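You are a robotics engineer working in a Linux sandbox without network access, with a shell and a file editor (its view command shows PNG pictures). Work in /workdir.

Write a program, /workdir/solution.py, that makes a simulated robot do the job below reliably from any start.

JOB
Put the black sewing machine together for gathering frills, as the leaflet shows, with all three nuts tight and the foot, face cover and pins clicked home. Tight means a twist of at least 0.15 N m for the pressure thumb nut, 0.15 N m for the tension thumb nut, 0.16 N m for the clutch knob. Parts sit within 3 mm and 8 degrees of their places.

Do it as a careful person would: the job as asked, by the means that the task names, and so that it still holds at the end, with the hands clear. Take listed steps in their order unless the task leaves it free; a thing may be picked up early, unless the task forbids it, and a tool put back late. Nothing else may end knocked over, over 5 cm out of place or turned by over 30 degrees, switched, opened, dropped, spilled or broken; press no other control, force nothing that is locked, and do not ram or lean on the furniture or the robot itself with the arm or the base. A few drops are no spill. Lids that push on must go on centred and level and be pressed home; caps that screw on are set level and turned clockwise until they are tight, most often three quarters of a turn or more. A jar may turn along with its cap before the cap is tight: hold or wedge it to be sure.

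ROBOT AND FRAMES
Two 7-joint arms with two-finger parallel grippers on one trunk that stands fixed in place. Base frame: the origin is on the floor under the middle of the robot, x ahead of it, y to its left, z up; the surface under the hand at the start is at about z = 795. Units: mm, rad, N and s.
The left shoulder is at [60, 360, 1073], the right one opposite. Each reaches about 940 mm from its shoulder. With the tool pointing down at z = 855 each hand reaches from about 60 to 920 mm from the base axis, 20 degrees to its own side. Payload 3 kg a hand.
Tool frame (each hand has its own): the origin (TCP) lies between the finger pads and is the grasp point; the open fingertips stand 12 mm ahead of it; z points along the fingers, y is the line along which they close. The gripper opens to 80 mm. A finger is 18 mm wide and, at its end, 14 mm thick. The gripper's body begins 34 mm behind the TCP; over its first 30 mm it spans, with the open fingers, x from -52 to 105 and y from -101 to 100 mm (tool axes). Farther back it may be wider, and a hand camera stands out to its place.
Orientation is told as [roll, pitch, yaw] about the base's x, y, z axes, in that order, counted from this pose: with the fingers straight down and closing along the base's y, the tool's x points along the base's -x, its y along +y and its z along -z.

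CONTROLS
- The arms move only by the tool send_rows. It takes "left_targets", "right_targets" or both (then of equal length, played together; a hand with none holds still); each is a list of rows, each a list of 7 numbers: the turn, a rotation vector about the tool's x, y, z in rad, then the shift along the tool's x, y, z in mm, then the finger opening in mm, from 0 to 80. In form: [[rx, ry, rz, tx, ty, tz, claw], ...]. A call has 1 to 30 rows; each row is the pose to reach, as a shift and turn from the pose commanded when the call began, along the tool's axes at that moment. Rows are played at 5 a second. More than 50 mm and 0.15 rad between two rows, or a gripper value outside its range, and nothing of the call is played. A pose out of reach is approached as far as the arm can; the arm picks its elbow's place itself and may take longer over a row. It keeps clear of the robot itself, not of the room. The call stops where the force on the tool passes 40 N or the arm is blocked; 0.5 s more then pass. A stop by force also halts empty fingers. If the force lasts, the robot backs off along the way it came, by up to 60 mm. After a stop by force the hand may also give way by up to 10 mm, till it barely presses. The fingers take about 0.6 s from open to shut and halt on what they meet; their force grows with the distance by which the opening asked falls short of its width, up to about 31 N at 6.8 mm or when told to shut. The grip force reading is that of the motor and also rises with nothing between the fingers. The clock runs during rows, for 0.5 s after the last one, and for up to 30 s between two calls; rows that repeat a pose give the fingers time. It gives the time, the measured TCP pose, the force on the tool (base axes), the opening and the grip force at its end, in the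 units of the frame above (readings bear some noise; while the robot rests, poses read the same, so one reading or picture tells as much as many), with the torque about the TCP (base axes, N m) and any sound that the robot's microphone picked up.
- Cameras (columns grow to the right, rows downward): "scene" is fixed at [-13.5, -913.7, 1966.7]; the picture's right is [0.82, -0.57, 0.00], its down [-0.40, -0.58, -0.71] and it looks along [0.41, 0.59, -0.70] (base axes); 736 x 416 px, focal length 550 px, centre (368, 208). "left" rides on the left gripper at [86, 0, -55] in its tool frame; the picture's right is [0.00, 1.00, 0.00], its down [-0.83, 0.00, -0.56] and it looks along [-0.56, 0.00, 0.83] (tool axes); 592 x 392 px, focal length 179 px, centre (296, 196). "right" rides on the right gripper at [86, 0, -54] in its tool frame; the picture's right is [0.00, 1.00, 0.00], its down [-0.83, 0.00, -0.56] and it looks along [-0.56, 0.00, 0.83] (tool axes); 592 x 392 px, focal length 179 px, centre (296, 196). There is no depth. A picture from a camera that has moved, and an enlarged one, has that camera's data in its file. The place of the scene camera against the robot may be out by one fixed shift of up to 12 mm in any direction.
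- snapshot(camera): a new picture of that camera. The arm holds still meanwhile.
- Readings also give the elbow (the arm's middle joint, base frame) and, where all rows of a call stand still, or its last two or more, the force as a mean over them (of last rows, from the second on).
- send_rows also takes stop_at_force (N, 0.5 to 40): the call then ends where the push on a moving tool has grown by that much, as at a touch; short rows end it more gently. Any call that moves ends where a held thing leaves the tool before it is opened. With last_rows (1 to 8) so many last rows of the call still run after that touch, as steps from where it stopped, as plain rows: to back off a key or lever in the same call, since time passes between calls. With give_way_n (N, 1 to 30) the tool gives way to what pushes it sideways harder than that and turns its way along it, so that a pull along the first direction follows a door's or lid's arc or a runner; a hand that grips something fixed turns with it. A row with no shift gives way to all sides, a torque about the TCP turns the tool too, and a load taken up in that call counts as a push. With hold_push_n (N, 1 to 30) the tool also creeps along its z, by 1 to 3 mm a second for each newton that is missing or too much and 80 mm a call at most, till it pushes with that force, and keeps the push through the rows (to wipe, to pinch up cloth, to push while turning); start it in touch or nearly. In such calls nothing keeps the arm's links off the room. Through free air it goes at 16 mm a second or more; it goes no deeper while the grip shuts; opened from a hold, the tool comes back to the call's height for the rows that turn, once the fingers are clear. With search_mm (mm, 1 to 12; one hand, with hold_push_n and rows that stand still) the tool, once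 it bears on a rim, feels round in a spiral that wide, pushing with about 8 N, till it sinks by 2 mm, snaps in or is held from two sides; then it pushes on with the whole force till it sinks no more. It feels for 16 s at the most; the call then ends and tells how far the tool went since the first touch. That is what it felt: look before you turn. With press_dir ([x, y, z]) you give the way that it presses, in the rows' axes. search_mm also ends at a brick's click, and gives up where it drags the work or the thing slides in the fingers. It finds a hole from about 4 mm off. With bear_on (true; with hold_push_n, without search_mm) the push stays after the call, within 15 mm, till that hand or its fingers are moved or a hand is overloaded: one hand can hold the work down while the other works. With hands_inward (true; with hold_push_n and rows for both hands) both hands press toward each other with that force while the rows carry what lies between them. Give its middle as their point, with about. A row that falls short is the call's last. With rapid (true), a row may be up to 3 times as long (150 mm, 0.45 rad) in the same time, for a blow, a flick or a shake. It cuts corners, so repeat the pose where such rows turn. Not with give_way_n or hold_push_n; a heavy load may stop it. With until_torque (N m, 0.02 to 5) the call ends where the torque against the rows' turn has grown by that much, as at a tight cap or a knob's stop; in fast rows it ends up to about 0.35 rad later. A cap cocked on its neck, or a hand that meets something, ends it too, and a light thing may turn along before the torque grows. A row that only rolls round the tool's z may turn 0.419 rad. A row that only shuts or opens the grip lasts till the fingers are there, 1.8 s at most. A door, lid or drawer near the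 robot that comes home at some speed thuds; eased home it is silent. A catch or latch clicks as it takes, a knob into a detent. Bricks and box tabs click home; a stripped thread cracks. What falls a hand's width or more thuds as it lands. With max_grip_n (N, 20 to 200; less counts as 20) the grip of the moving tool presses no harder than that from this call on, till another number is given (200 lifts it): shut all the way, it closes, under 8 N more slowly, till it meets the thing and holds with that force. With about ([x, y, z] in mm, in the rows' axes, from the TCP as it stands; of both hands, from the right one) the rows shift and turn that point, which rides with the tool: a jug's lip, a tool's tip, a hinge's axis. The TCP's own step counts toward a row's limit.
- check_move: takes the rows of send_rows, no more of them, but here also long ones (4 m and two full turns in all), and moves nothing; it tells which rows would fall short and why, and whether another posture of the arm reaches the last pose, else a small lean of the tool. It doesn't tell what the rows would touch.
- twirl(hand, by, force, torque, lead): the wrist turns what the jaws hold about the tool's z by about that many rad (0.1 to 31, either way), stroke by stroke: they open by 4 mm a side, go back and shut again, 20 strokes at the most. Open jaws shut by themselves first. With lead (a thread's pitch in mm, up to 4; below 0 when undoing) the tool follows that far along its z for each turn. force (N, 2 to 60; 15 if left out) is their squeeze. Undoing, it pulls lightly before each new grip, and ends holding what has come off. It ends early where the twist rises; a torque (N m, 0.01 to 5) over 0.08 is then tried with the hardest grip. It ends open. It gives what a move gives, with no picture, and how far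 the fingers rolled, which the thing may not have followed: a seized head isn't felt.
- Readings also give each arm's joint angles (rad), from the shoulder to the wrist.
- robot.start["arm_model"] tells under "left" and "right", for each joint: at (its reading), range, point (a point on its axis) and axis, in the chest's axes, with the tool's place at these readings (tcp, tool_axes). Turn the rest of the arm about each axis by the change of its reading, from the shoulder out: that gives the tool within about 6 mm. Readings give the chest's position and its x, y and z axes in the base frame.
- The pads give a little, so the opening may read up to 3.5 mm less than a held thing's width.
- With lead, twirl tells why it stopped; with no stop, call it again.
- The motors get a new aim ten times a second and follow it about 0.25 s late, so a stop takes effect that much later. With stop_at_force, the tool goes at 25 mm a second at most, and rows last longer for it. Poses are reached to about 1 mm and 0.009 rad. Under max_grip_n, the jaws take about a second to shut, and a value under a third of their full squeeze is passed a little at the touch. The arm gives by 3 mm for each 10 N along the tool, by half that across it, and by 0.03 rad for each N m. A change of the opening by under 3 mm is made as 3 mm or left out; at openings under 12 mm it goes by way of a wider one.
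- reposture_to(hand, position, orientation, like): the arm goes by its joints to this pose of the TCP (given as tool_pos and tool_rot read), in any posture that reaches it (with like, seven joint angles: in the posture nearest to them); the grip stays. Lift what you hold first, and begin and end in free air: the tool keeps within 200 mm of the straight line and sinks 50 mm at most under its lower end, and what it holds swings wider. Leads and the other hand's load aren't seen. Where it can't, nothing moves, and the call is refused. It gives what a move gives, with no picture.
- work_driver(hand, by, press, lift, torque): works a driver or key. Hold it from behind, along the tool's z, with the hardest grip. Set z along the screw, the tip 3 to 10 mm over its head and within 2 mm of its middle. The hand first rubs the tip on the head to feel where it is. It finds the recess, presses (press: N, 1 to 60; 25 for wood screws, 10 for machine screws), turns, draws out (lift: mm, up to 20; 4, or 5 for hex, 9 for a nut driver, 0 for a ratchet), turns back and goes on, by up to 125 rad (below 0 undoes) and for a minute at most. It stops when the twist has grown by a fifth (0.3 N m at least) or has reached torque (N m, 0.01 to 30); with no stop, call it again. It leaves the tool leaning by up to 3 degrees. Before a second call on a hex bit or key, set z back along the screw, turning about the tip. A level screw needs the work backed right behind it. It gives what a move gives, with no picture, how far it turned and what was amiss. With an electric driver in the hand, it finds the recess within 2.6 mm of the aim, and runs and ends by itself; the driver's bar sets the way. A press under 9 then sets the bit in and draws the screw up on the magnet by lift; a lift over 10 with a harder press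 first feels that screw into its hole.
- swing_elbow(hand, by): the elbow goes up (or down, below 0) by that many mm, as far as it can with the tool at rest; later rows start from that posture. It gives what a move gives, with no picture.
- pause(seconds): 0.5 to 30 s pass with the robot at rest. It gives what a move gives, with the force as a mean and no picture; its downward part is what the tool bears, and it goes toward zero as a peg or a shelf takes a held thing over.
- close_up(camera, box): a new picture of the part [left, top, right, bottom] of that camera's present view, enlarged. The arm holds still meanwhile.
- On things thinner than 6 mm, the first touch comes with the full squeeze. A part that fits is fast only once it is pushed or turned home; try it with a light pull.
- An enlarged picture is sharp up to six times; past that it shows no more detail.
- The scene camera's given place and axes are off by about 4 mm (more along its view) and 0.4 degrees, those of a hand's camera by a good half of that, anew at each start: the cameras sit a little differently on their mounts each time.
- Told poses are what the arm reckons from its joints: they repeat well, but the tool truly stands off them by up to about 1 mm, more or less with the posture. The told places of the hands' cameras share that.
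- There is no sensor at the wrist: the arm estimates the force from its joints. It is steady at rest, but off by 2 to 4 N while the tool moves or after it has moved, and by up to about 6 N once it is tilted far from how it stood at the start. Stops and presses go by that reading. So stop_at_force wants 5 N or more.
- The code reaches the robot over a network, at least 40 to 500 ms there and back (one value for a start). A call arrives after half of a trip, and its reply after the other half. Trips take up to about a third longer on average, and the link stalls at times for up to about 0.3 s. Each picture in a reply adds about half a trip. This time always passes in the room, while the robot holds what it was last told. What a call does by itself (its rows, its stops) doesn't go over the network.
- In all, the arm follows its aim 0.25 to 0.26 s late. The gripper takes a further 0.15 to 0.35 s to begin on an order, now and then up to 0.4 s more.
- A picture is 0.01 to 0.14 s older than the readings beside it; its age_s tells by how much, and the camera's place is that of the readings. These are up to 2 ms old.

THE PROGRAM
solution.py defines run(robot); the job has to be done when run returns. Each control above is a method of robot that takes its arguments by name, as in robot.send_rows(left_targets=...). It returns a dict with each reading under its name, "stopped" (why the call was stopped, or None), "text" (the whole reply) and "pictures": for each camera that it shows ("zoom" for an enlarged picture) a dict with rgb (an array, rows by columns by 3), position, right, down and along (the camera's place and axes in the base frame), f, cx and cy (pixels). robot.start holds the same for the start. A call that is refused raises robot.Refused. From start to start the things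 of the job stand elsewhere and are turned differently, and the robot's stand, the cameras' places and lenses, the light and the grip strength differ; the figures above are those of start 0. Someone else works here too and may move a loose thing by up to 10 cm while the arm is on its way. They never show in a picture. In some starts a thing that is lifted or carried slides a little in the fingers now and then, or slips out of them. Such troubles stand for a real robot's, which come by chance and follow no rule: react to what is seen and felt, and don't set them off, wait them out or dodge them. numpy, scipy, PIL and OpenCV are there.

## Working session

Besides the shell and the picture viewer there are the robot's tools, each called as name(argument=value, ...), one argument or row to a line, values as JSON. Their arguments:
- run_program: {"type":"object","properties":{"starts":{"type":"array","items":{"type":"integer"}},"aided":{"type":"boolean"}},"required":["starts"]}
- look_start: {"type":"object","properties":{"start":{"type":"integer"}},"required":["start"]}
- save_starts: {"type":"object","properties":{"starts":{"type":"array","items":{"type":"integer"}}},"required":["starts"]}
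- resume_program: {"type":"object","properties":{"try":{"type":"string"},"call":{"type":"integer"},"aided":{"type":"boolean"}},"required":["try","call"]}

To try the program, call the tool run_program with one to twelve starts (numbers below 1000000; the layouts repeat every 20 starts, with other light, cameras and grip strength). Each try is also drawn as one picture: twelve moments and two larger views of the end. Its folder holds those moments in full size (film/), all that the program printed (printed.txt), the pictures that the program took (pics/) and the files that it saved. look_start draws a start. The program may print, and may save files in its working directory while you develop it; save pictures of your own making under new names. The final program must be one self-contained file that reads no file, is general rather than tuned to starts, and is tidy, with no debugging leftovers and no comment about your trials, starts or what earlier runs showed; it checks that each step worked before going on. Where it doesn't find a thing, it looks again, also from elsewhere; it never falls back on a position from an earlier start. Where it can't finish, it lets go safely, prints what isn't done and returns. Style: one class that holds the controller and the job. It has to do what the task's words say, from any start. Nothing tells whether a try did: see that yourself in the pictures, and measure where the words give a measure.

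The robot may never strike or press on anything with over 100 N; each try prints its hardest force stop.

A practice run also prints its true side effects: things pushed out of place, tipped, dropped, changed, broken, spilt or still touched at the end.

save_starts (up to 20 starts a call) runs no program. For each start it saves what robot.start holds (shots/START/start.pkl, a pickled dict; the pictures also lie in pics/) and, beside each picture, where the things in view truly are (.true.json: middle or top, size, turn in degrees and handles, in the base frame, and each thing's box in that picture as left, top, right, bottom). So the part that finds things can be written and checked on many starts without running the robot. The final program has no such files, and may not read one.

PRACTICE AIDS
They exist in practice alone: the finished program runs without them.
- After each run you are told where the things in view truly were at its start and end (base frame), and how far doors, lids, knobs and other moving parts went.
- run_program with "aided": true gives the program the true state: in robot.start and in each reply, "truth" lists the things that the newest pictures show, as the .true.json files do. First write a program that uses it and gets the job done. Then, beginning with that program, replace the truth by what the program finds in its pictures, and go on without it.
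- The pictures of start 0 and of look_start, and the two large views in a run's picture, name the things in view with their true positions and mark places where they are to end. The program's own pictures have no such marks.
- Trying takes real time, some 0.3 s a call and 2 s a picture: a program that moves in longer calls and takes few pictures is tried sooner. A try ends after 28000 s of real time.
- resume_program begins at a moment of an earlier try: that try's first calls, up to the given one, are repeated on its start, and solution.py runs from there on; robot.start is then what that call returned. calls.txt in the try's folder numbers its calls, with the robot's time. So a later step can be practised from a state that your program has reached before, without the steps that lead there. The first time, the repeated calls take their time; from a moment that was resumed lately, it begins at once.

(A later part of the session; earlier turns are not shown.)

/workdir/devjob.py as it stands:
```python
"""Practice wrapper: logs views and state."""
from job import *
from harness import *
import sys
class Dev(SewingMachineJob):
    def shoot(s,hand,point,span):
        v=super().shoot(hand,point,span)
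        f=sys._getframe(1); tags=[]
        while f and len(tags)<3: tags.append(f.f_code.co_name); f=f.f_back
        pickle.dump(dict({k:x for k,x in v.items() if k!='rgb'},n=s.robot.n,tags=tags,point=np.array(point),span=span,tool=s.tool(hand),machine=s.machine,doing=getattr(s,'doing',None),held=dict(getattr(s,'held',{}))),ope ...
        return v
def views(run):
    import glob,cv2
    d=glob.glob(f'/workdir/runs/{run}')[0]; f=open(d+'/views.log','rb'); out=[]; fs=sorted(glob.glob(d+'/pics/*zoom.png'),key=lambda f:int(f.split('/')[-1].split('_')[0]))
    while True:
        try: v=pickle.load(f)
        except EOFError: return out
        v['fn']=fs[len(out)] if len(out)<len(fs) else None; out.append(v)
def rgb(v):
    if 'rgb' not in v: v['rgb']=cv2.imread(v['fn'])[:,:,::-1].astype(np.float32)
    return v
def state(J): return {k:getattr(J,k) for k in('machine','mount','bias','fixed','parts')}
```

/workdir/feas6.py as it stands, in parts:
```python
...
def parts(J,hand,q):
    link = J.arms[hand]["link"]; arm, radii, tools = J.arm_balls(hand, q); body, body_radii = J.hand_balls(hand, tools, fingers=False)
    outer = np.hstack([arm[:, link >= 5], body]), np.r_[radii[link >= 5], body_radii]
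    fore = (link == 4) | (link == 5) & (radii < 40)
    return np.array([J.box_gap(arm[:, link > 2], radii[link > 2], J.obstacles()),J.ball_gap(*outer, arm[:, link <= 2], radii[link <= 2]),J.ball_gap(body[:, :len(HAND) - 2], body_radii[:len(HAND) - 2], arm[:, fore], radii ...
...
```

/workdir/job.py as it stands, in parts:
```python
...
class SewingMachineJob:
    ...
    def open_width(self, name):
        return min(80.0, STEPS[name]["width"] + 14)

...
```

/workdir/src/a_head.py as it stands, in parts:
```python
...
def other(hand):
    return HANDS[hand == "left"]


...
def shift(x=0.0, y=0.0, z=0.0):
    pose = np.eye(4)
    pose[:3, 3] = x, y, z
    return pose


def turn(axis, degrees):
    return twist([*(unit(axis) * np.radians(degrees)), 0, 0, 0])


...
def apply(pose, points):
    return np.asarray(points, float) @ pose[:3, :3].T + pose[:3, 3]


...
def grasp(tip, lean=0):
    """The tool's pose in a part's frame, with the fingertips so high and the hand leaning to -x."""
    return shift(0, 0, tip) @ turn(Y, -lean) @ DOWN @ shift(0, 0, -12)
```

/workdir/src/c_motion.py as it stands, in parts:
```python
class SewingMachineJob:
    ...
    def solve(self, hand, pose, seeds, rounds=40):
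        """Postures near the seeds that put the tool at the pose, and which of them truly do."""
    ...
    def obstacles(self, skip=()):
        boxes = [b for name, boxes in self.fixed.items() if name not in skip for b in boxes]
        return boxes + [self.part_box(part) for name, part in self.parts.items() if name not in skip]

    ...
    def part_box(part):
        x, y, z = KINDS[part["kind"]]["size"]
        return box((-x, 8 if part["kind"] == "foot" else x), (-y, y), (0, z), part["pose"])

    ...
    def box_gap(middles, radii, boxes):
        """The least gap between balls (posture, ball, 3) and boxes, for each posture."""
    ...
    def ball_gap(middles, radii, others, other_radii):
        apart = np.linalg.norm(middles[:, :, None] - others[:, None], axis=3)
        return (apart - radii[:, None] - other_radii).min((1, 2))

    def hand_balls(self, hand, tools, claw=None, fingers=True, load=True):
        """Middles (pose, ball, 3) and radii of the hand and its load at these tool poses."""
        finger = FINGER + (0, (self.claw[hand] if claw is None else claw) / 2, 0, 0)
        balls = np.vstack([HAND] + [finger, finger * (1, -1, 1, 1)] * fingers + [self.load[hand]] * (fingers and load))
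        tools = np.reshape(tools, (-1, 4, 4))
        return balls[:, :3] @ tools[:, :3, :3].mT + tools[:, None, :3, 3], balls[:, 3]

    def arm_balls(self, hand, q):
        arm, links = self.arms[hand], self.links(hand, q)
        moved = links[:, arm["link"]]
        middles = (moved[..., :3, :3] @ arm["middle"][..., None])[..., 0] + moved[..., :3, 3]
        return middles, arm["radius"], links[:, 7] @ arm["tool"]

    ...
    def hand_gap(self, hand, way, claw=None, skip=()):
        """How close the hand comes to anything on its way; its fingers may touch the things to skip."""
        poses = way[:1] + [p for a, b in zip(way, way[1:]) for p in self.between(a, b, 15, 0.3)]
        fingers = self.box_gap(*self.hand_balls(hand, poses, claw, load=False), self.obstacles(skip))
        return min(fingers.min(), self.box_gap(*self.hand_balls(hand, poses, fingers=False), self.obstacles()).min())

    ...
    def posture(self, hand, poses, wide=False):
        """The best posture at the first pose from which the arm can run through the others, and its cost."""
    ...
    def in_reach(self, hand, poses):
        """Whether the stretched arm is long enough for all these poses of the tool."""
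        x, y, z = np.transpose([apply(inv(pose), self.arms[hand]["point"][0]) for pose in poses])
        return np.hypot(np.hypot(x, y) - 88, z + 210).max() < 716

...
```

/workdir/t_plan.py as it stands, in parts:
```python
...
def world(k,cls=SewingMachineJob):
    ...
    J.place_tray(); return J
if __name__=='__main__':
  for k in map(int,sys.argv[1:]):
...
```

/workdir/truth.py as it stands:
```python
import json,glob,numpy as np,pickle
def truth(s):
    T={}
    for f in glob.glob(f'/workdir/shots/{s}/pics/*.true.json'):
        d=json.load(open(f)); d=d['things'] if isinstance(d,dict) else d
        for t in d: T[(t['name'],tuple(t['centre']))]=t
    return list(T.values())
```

```bash
cd /workdir; cat > t_p3.py <<'E'
from t_plan import *
for k in map(int,sys.argv[1:]):
    J=world(k); seat=J.machine@STEPS['foot']['seat']; hold=STEPS['foot']['grasps'][0]
    for n in ('case','bobbin','plate'): J.parts.pop(n)
    w=[seat @ shift(-70, 0, 25) @ hold, seat @ shift(-45, 0, 2) @ hold, seat @ shift(-7, 0, 0) @ hold]
    P=J.parts; g=J.hand_gap('left',w,20,['machine','foot']); P.pop('foot')
    bl=[n for n in P if J.box_gap(*J.hand_balls('left',np.array(w)),[J.part_box(P[n])]).min()<5]
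    J.parts={}; 
    o=[]
    for h in HANDS:
        o.append(f"{h[0]}:{J.posture(h,w,True)[1]:.1f}/{J.posture(h,w[1:],True)[1]:.1f}")
        o.append('('+' '.join(f"{J.posture(h,[J.machine@s@shift(-45,0,45)@hold,J.machine@s@hold],True)[1]:.0f}" for s in BED_SPOTS)+')')
    print(k,J.machine[:2,3].round(),round(g),bl,*o,[round(J.hand_gap('left',[J.machine@s@shift(-45,0,45)@hold,J.machine@s@hold],27,['machine'])) for s in BED_SPOTS] if k==0 else '',flush=True)
E
export OMP_NUM_THREADS=1 OPENBLAS_NUM_THREADS=1; (timeout 560 python3 t_p3.py 0 1 2 3 4 5 6 7 8 9 > o1.txt 2>&1 &  timeout 560 python3 t_p3.py 10 11 12 13 14 15 16 17 18 19 > o2.txt 2>&1; wait); cat o1.txt o2.txt
```

```text
0 [541.  70.] 2 [] l:1.3/1.3 (inf 2 3 1 inf) r:inf/5.8 (inf 3 2 inf 4) [18, 18, 18, 18, 18]
1 [489. 123.] 2 [] l:2.3/1.8 (inf 2 2 2 inf) r:inf/inf (inf inf 3 inf inf) 
2 [539. 169.] 2 [] l:3.0/3.0 (inf 1 2 3 5) r:3.1/1.7 (inf inf 3 inf inf) 
3 [639. -80.] 2 [] l:1.5/1.5 (2 4 4 2 inf) r:1.5/1.5 (4 1 3 3 3) 
4 [640. -29.] -5 [] l:1.4/1.4 (3 4 4 1 inf) r:2.6/2.7 (3 1 2 4 2) 
5 [589. -79.] 2 [] l:1.5/1.5 (1 6 inf 2 inf) r:1.6/1.5 (inf 1 2 3 inf) 
6 [541.  24.] 0 ['long_spring'] l:1.4/1.3 (inf 3 inf 2 inf) r:5.6/4.5 (inf 3 2 inf 5) 
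7 [ 538. -129.] 2 ['pressure_nut'] l:3.0/2.3 (2 inf inf 3 3) r:1.5/1.4 (inf 2 3 2 inf) 
8 [490. 421.] 2 [] l:2.7/2.0 (2 inf inf inf 1) r:inf/inf (inf inf inf inf inf) 
9 [440. -30.] 2 [] l:1.6/1.4 (5 inf inf 3 inf) r:3.1/2.6 (inf 2 2 3 inf) 
10 [440.  70.] 2 [] l:2.3/1.6 (inf 3 2 2 inf) r:inf/inf (inf inf 3 inf inf) 
11 [538. 269.] -13 [] l:inf/inf (3 3 2 inf 2) r:2.2/1.4 (inf inf 3 inf inf) 
12 [441. -33.] -2 [] l:1.7/1.4 (5 inf inf 3 inf) r:3.0/2.5 (inf 2 2 3 inf) 
13 [486. 121.] 2 ['pressure_nut'] l:2.3/1.8 (inf 2 2 2 inf) r:inf/inf (inf inf 3 inf inf) 
14 [487.  23.] -9 [] l:1.5/1.3 (6 3 inf 2 inf) r:inf/7.2 (inf 3 2 inf inf) 
15 [443.  69.] 2 [] l:2.4/1.6 (inf 3 2 2 inf) r:inf/inf (inf inf 3 inf inf) 
16 [636.  71.] -13 [] l:1.4/1.3 (inf 2 4 2 inf) r:2.9/3.0 (1 3 1 inf 2) 
17 [591. 217.] 1 ['long_spring'] l:inf/inf (3 1 2 inf 2) r:1.4/1.4 (inf inf 3 4 inf) 
18 [640. -27.] -13 [] l:1.4/1.4 (3 4 4 1 inf) r:2.8/2.9 (3 1 2 4 2) 
19 [638.  67.] 2 [] l:1.4/1.3 (inf 2 4 2 inf) r:2.9/3.0 (1 3 1 4 2) 
```

```bash
cd /workdir; cat > t_p4.py <<'E'
from t_plan import *
def stage(J,name):
    for n in STEPS:
        if n==name: break
        J.done.append(n); J.parts[n]=dict(kind=NAMES[n],pose=J.machine@STEPS[n]['seat'],score=9)
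if __name__=='__main__':
  for a in sys.argv[1:]:
    k,n=a.split(':'); J=world(int(k)); stage(J,n); P=J.parts[n]['pose']; print(k,n,apply(inv(J.machine),P[:3,3]),P[:2,3])
    tip=KINDS[NAMES[n]]['tip']
    for lean in (0,15,30,-15,-30,-45,-60):
        hold=grasp(tip+9*np.sin(np.radians(abs(lean)))*(tip<9),lean); o=[]
        for a in range(0,360,30):
            w=[shift(z=HOVER)@P@turn(Z,a)@hold,P@turn(Z,a)@hold]; g=J.hand_gap('left',w,J.open_width(n),[n,'room','tray'])
            r=[h for h in HANDS if J.in_reach(h,w)]
            o.append('g' if g<2 else 'r' if not r else '/'.join(f"{h[0]}{J.posture(h,w,True)[1]:.0f}".replace('inf','-') for h in r))
        print('   ',lean,*o,flush=True)
E
export OMP_NUM_THREADS=1 OPENBLAS_NUM_THREADS=1; (timeout 560 python3 t_p4.py 3:bobbin "3:reel 1" 4:pressure_nut "12:reel 1" > o1.txt 2>&1 &  timeout 560 python3 t_p4.py "14:reel 1" 18:long_spring 19:pressure_nut "19:reel 1" > o2.txt 2>&1; wait); cat o1.txt o2.txt
cat > t_p5.py <<'E'
from t_p4 import *
for k in (11,8,2,17):
    J=world(k); stage(J,'disc 1'); seat=J.machine@STEPS['disc 1']['seat']; hold=grasp(-1)
    for back in (79,45):
      for h in HANDS: print(k,back,h,np.array([J.posture(h,[seat@shift(z=back)@turn(Z,a)@hold,seat@turn(Z,a)@hold],True)[1] for a in ALL_ROUND]).round())
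E
python3 t_p5.py
```

```text
3 bobbin [150.   87.  -60.3] [789.   7.]
    0 g g g g g g g g g r g g
    15 g g r r r g g g g g g g
    30 g g r r r g g g g g g g
    -15 g g g g g g g g r r r g
    -30 g g g g g g g g r r r g
    -45 g g g g g g g g r g r g
    -60 g g g g g g g g g g g g
3 reel 1 [187.  -25.  -60.3] [ 826. -105.]
    0 r r r r r r r r r r r r
    15 r r r r g g g r- r- r r r
    30 r r r g g g g g r- r r r
    -15 r- r- r- r r r r r r r r- r-
    -30 r- r- r- r r r r r r g r- r-
    -45 g g g r r r r r g g g g
    -60 g g g g r r r r g g g g
4 pressure_nut [151.62 116.9  -60.3 ] [791.88  87.92]
    0 l- g g g g g l- g g g g g
    15 g g g g g r r r g g g g
    30 g g g g g r r r g g g g
    -15 r r g g g g g g g g g r
    -30 r r g g g g g g g g g r
    -45 r r g g g g g g g g g r
    -60 g g g g g g g g g g g g
12 reel 1 [ -38.  -223.   -60.3] [ 403. -256.]
    0 g g g g g g g g g g g g
    15 g g g g g g g g g g g g
    30 g g g g g g g g g g g g
    -15 g g g g g g g g g g g g
    -30 g g g g g g g g g g g g
    -45 g g g g g g g g g g g g
    -60 g g g g g g g g g g g r2
14 reel 1 [ 177.  -186.   -60.3] [ 664. -163.]
    0 g g g g g r- g g g r- r- r-
    15 g g g g g g g g g g g g
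    30 g g g g g g g g g g g g
    -15 g g l-/r- g g l-/r- g g g g g g
    -30 g g g g g g g g g g g g
    -45 g g g g g g g g g g g g
    -60 g g g g g g g g g g g g
18 long_spring [188.   45.  -60.3] [828.  18.]
    0 g g r r r r g g r r r r
    15 g g r r r r r g g g g g
    30 g g r r r r r g g g g g
    -15 r g g l- r r g g r r r r
    -30 r g g g g g g g r r r r
    -45 r g g g g g g g r r r r
    -60 g g g g g g g g g g g g
19 pressure_nut [ 166.  -239.   -60.3] [ 804. -172.]
    0 g g g g r- r- g g g g g g
    15 g g g g r- g g g g g g g
    30 g g g g r- g g g g g g g
    -15 g g g g g g g g g g g g
    -30 g g g g g g g g g g r- g
    -45 g g g g g g g g g g g g
    -60 g g g g g g g g g g g g
19 reel 1 [198.  -46.  -60.3] [836.  21.]
    0 r r r r r r r r r r r r
    15 g g g r r r r r r r r r
    30 g g g r- r r r r r r r l-
    -15 r r r r r r l- r r r r r
    -30 r r r r r l- l- l-/r- l-/r- r- r r
    -45 r r r r r g g g g g g g
    -60 g r r r g g g g g g g g
11 79 left [inf inf inf inf inf inf inf inf inf inf inf inf]
11 79 right [inf inf inf inf inf inf inf inf inf inf inf inf]
11 45 left [ 5. inf inf inf  5.  5. inf inf inf  5.  5.  5.]
11 45 right [inf inf inf inf inf inf inf inf inf inf inf inf]
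8 79 left [inf inf inf inf  7.  5.  5.  6. inf  6.  7.  5.]
8 79 right [inf inf inf inf inf inf inf inf inf inf inf inf]
8 45 left [inf  4.  3.  3.  3.  3.  3.  3.  3.  3.  3.  3.]
8 45 right [inf inf inf inf inf inf inf inf inf inf inf inf]
2 79 left [inf inf inf inf inf inf inf inf inf inf inf inf]
2 79 right [inf  4.  3.  3.  3.  3.  3.  3.  3.  3.  3.  4.]
2 45 left [4. 5. 5. 4. 4. 5. 4. 5. 5. 4. 4. 5.]
2 45 right [inf  2.  2.  2.  2.  2.  2.  2.  2.  2.  2.  2.]
17 79 left [3. 4. 4. 4. 4. 3. 3. 3. 3. 3. 3. 3.]
17 79 right [5. 3. 2. 2. 2. 2. 2. 2. 2. 2. 2. 3.]
17 45 left [2. 2. 2. 2. 2. 2. 2. 2. 2. 3. 3. 2.]
17 45 right [3. 1. 1. 1. 1. 1. 1. 1. 1. 1. 1. 2.]
```

```bash
cd /workdir; cat > t_p6.py <<'E'
from t_p4 import *
def broad(J,n,N=4000,top=150):
    P=J.parts[n]['pose']; K=KINDS[NAMES[n]]; rg=np.random.default_rng(0)
    a=np.c_[rg.uniform(0,360,N),rg.uniform(-55,35,N),rg.uniform(-30,30,N)]
    tip=max(K['tip'],K['size'][2]-6)
    T=np.array([P@turn(Z,y)@shift(z=tip)@turn(X,lx)@grasp(0,ly) for y,ly,lx in a])
    g=np.minimum(J.box_gap(*J.hand_balls('left',T,J.open_width(n),load=False),J.obstacles([n,'room','tray'])),J.box_gap(*J.hand_balls('left',T,fingers=False),J.obstacles()))
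    out=[]
    for h in HANDS:
        ok=[i for i in np.where(g>0)[0] if J.in_reach(h,[T[i]])][:top]; lo,hi=J.arms[h]['limits']
        for i in ok:
            seeds=np.array([0,0.8,0,1.0,0,1.5,-0.8])+rg.uniform(-1,1,(24,7))*(1,0.8,2.5,0.5,2.8,1.2,2.6)
            q,good=J.solve(h,T[i],seeds); q=q[good]
            if len(q):
                gg=J.gap(h,q,False); gg[np.minimum(q-lo,hi-q).min(1)<0.04]=-99; out.append((round(gg.max()),h[0],round(g[i]),a[i].round().tolist(),q[gg.argmax()].round(1).tolist()))
    out.sort(key=lambda o:-o[0]); print(len(out)); 
    for o in out[:2]+[o for o in out if abs(o[3][2])<10][:1]: print('   ',*o,flush=True)
for a in sys.argv[1:]:
    k,n=a.split(':'); J=world(int(k)); print(k,n,apply(inv(J.machine),J.parts[n]['pose'][:3,3]),end=' '); broad(J,n)
E
export OMP_NUM_THREADS=1 OPENBLAS_NUM_THREADS=1; (timeout 560 python3 t_p6.py 3:bobbin "3:reel 1" 4:pressure_nut "12:reel 1" > o1.txt 2>&1 &  timeout 560 python3 t_p6.py "14:reel 1" 18:long_spring 19:pressure_nut "19:reel 1" > o2.txt 2>&1; wait); cat o1.txt o2.txt
```

```text
3 bobbin [150.   87.  -60.3] 27
    29 l 3 [24.0, -29.0, 20.0] [0.5, 1.4, -0.3, 0.8, 1.0, 1.1, 2.0]
    14 l 3 [34.0, -28.0, 21.0] [0.6, 1.3, -0.4, 0.9, 1.2, 1.0, 2.0]
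    -33 l 6 [286.0, -2.0, -8.0] [0.5, 1.4, -0.1, 0.6, 0.2, 1.1, 0.6]
3 reel 1 [187.  -25.  -60.3] 185
    25 r 10 [209.0, 23.0, 20.0] [0.4, 1.3, -0.3, 0.8, 1.0, 1.2, -1.0]
    24 r 14 [108.0, -23.0, 19.0] [0.2, 1.3, -0.0, 0.7, 0.6, 1.1, 0.7]
    18 r 30 [235.0, 20.0, 7.0] [0.4, 1.4, -0.4, 0.6, 0.8, 1.2, -1.4]
4 pressure_nut [151.62 116.9  -60.3 ] 148
    65 l 2 [296.0, 21.0, -24.0] [-0.1, 1.6, 1.1, 0.7, -0.6, 1.2, -0.8]
    61 l 2 [39.0, -26.0, -20.0] [-0.2, 1.5, 0.9, 0.8, -0.3, 1.1, 0.8]
    15 l 6 [207.0, 13.0, 9.0] [-0.1, 1.5, 1.0, 0.7, -0.7, 1.2, -2.2]
12 reel 1 [ -38.  -223.   -60.3] 300
    95 r 16 [339.0, -49.0, -14.0] [-1.5, 1.0, 1.0, 2.9, -0.2, 0.0, 1.6]
    92 r 1 [31.0, -45.0, 22.0] [1.6, -1.1, -2.1, 2.7, -0.6, 0.4, 1.0]
    90 r 22 [351.0, -50.0, -8.0] [-1.5, 1.0, 1.0, 2.8, -0.4, 0.2, 1.6]
14 reel 1 [ 177.  -186.   -60.3] 300
    64 r 4 [284.0, -11.0, 27.0] [0.9, 0.9, -0.8, 1.8, 1.4, 1.1, -0.4]
    63 r 7 [41.0, 31.0, -28.0] [-0.3, 1.0, 0.4, 1.6, -2.3, -0.4, 0.4]
    46 r 10 [339.0, 32.0, 6.0] [-0.5, 0.9, 0.6, 2.0, -1.5, 0.0, 0.7]
18 long_spring [188.   45.  -60.3] 242
    45 l 1 [50.0, -48.0, 23.0] [0.2, 1.4, 0.1, 0.7, 1.0, 0.9, 1.9]
    42 l 7 [47.0, -47.0, 20.0] [0.2, 1.4, 0.2, 0.7, 0.8, 0.9, 1.8]
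    -15 l 2 [83.0, -36.0, 7.0] [-0.1, 1.4, 0.8, 1.1, -1.1, 0.3, -2.8]
19 pressure_nut [ 166.  -239.   -60.3] 150
    78 r 3 [334.0, -48.0, -17.0] [-0.3, 1.5, 1.1, 0.9, 2.5, -0.4, -0.3]
    75 r 5 [330.0, -44.0, -21.0] [-0.3, 1.6, 1.1, 0.7, 2.5, -0.5, -0.2]
    40 r 12 [140.0, 27.0, 9.0] [-0.5, 1.3, 0.9, 1.4, -1.4, 0.5, 0.7]
19 reel 1 [198.  -46.  -60.3] 300
    3 l 29 [150.0, -35.0, 12.0] [0.5, 1.4, -0.5, 0.7, 1.3, 1.0, 1.9]
    2 l 1 [278.0, 32.0, 28.0] [0.6, 1.4, -0.8, 0.8, 1.7, 1.1, -2.5]
    0 l 13 [137.0, -42.0, 2.0] [0.6, 1.4, -0.6, 0.8, 1.5, 1.0, 1.5]
```

```bash
cd /workdir; cat > t_p7.py <<'E'
from t_p4 import *
def comps(J,hand,q):
    link=J.arms[hand]["link"]; arm,radii,tools=J.arm_balls(hand,q); body,br=J.hand_balls(hand,tools,fingers=False)
    far,fr,ft=J.arm_balls(other(hand),PARK); outer=np.hstack([arm[:,link>=5],body]),np.r_[radii[link>=5],br]; fore=(link==4)|(link==5)&(radii<40)
    return np.array([J.box_gap(arm[:,link>2],radii[link>2],J.obstacles()),J.ball_gap(*outer,arm[:,link<=2],radii[link<=2]),J.ball_gap(body[:,:len(HAND)-2],br[:len(HAND)-2],arm[:,fore],radii[fore]),J.ball_gap(np.hstack([arm,body]),np.r_[radii,br],far,fr)-25]).T
if __name__=='__main__':
  J=world(11); stage(J,'disc 1'); seat=J.machine@STEPS['disc 1']['seat']; print(J.machine[:3,3])
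  for h in HANDS:
   for d in (0,50,79):
    lo,hi=J.arms[h]['limits']; T=seat@shift(z=d)@turn(Z,90)@grasp(-1); q,good=J.solve(h,T,J.random.uniform(lo,hi,(1000,7)),60); q=q[good]; print(h,d,len(q),J.in_reach(h,[T]))
    if len(q):
        g=comps(J,h,q); room=np.minimum(q-lo,hi-q).min(1); k=np.argmax(np.minimum(g.min(1),room*200)); print('   ',q[k],g[k],room[k])
E
python3 t_p7.py
```

```text
[538.  269.  800.3]
left 0 214 True
    [ 1.97  1.33 -1.14  2.84 -2.52  0.93 -0.45] [ 41.45  67.69 114.94 164.22] 0.19349769451254772
left 50 294 True
    [ 2.08  1.14 -1.14  2.99 -2.42  0.99 -0.59] [  9.01  18.13 107.51 185.66] 0.04602388905309995
left 79 42 True
    [ 2.29  1.29 -1.04  3.04 -2.31  0.81 -0.47] [-13.97  -1.2  115.41 203.15] 0.0009269276246972602
right 0 370 True
    [ 1.38  1.12 -0.28  1.12 -1.57  1.17  0.7 ] [126.99 231.45 126.5   55.95] 0.6062535098599493
right 50 368 True
    [ 1.42  1.05 -0.21  1.23 -1.6   1.27  0.73] [129.97 229.87 122.79   6.44] 0.6762211847510582
right 79 363 True
    [ 1.48  1.03 -0.22  1.28 -1.57  1.3   0.75] [113.23 228.9  121.68 -22.1 ] 0.7010321733483356
```

```bash
cd /workdir; ls; wc -l src/*.py; cat src/a_head.py src/b_const.py
```

```text
D017.pkl
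M.pkl
P0.pkl
Q0.pkl
__pycache__
ba.py
build.sh
collect.py
dev.py
devjob.py
fake.py
feas.py
feas2.py
feas3.py
feas4.py
feas5.py
feas6.py
geo.py
harness.py
job.py
last.sh
lay.py
lg.py
mech.py
mosaic.py
o1.txt
o2.txt
pics
pics.py
resume.txt
runs
shots
solution.py
src
start0
t_cal.py
t_cal2.py
t_det.py
t_h.py
t_kin.py
t_lea.py
t_p2.py
t_p3.py
t_p4.py
t_p5.py
t_p6.py
t_p7.py
t_par.py
t_plan.py
t_r.py
truth.py
v
v1.py
v2.py
v3.py
v4.py
v5.py
v6.py
v7.py
v8.py
  127 src/a_head.py
   38 src/b_const.py
   31 src/b_kinds.py
   35 src/b_steps.py
  328 src/c_motion.py
  183 src/d_eyes.py
  157 src/e_parts.py
   87 src/f_plan.py
  986 total
"""Sets up the black sewing machine for gathering frills, in the order of the leaflet.

Units are mm, rad and N. A pose is a 4 x 4 matrix. The machine's frame has its origin in the
middle of the bed's top, x to the back, y toward the needle end and z up.
"""
import cv2
import numpy as np
from scipy import ndimage
from scipy.optimize import least_squares, linear_sum_assignment
from scipy.spatial.transform import Rotation

X, Y, Z = np.eye(3)
HANDS = ("left", "right")
DOWN = np.diag([-1.0, 1.0, -1.0, 1.0])


def other(hand):
    return HANDS[hand == "left"]


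def cheapest(option):
    return option[0]


def unit(v):
    v = np.asarray(v, float)
    return v / np.linalg.norm(v, axis=-1, keepdims=True)


def shift(x=0.0, y=0.0, z=0.0):
    pose = np.eye(4)
    pose[:3, 3] = x, y, z
    return pose


def turn(axis, degrees):
    return twist([*(unit(axis) * np.radians(degrees)), 0, 0, 0])


def twist(six):
    """The pose with this rotation vector and shift."""
    pose = shift(*six[3:6])
    pose[:3, :3] = Rotation.from_rotvec(np.array(six[:3], float)).as_matrix()
    return pose


def untwist(pose):
    return np.r_[Rotation.from_matrix(pose[:3, :3]).as_rotvec(), pose[:3, 3]]


def roll_pitch_yaw(pose):
    yaw = np.arctan2(pose[1, 0], pose[0, 0])
    rest = turn(Z, -np.degrees(yaw)) @ pose
    return [float(np.arctan2(-rest[1, 2], rest[1, 1])), float(np.arctan2(-rest[2, 0], rest[0, 0])), float(yaw)]


def inv(pose):
    return np.linalg.inv(pose)


def apply(pose, points):
    return np.asarray(points, float) @ pose[:3, :3].T + pose[:3, 3]


def box(x, y, z, frame=np.eye(4)):
    """An obstacle with these spans in the given frame, as its pose and half sizes."""
    spans = np.array([x, y, z], float)
    return frame @ shift(*spans.mean(1)), np.ptp(spans, axis=1) / 2


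def camera_pose(picture):
    pose = shift(*picture["position"])
    pose[:3, :3] = Rotation.from_matrix(np.c_[picture["right"], picture["down"], picture["along"]]).as_matrix()
    return pose


def project(view, points):
    local = apply(inv(view["pose"]), points)
    return view["centre"] + view["f"] * local[..., :2] / np.maximum(local[..., 2:], 1)


def sample(view, points, image=None):
    """What the view shows at these points (rows, columns, 3); not a number outside its picture."""
    pixels = project(view, points).astype(np.float32)
    return cv2.remap(view["rgb"] if image is None else image, pixels, None, cv2.INTER_LINEAR,
                     borderValue=(np.nan,) * 3)


def plane(frame, half, step):
    """A grid of points (x, y, 3) on the frame's xy plane, so far to either side of its origin."""
    x, y = np.meshgrid(*(np.arange(-round(h / step), round(h / step) + 1) * step for h in half), indexing="ij")
    return apply(frame, np.dstack([x, y, 0 * x]))


def vivid(rgb):
    """Colours on a scale that lifts the shadows and counts hue more than brightness."""
    root = np.sqrt(rgb)
    return 2 * root - root.mean(-1, keepdims=True)


def yellowness(rgb):
    return rgb[..., :2].min(-1) - rgb[..., 2]


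def rim(radius, z, count=None):
    """Points on a level circle, each with the direction across it."""
    angle = np.linspace(0, 2 * np.pi, count or int(np.clip(3 * radius, 10, 40)), endpoint=False)
    across = np.c_[np.cos(angle), np.sin(angle), 0 * angle]
    return np.c_[radius * across + z * Z, across]


def outline(corners, z, spacing):
    """Points on a level chain of edges, each with the direction across it."""
    corners, points = np.c_[corners, np.full(len(corners), z)], []
    for a, b in zip(corners, corners[1:]):
        count = max(2, round(np.linalg.norm(b - a) / spacing))
        points += [[*(a + (b - a) * (k + 0.5) / count), *np.cross(unit(b - a), Z)] for k in range(count)]
    return np.array(points)


def oblong(x, y, z, spacing):
    return outline([(-x, -y), (x, -y), (x, y), (-x, y), (-x, -y)], z, spacing)


def grasp(tip, lean=0):
    """The tool's pose in a part's frame, with the fingertips so high and the hand leaning to -x."""
    return shift(0, 0, tip) @ turn(Y, -lean) @ DOWN @ shift(0, 0, -12)


# The hand as balls (x, y, z, radius) in the tool's frame; FINGER's y counts from the pad's face.
HAND = np.array([(0, y, z, 19) for y in np.linspace(-83, 83, 9) for z in (-52, -70, -86)]
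                + [(-40, y, z, 14) for y in (-7, 7) for z in (-54, -70)]
                + [(x, y, z, 15) for x, z in ((93.4, -63.9), (86.6, -68.1)) for y in (-14, 0, 14)]
                + [(55, 0, -85, 13), (0, -92, -105, 17),
                   (0, -65, -120, 13), (0, 70, -130, 25), (0, 0, -135, 46), (0, 0, -170, 46)], float)
FINGER = np.array([(x, 7.3, z, 7.3) for x in (-3, 3) for z in (4.7, -2)]
                  + [(0, 14, -14, 9), (0, 18, -27, 10)], float)

# Obstacles in the machine's frame, as spans of x, y and z.
TABLE = -60.3
MACHINE = [((-102, 102), (-193, 193), (TABLE, -5)), ((-90, 90), (-181, 181), (-5, 0)),
           ((-23, 23), (50, 98), (68, 197)), ((-10, 15), (70, 84), (10, 70)),
           ((-31, -23), (58, 86), (104, 132)), ((-65, -23), (68, 77), (113, 122)),
           ((-13, 13), (61, 87), (190, 204)), ((-5, 5), (69, 79), (190, 238)),
           ((-33, 33), (-165, 60), (122, 183)), ((-16, 16), (-100, 0), (183, 196)),
           ((-40, 40), (-180, -85), (0, 130)), ((-57, -30), (-140, -115), (60, 140)),
           ((-17, 17), (-186, -160), (130, 164)), ((-8, 8), (-233, -160), (139, 155))]
ROOM = [((-262, 470), (-2000, 662), (-200, TABLE)), ((462, 700), (-2000, 2000), (-800, 2000)),
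        ((-2000, 700), (660, 900), (-800, 2000)), ((335, 440), (410, 585), (TABLE, 170)),
        ((180, 470), (-2000, -780), (TABLE, 130))]
# The robot's own platform, mast and head, in the base frame.
STAND = [((-210, 180), (-470, 470), (600, 740)), ((-195, -120), (-38, 38), (740, 1600)),
         ((-215, -15), (-90, 90), (1430, 1650))]

# The gilt diamonds along the bed's front and back edges.
BED_HEIGHT = 800.0
DIAMONDS = np.array([(x, 161.0 - 16.13 * k, 0.0) for x in (-71.5, 71.5) for k in range(15)])

PARK = np.array([0, -0.9, 0, 2.2, 0, 1.8, 0])
# Where each camera stands for the survey of the table, in the machine's frame; then spare places.
SURVEY = [("right", -140, -160), ("right", -60, -450), ("right", 170, -200), ("left", -140, 90), ("left", -110, 400),
          ("left", 170, 390), ("left", 190, 90)]
SECOND_SURVEY = [("left", -210, 260), ("left", 30, 520), ("left", 290, 250), ("left", 270, -40), ("right", -210, -40),
                 ("right", -200, -340), ("right", 30, -290), ("right", -170, -560), ("right", 30, -580)]
LEAFLET_SLOPE = turn(Y, 29)
```

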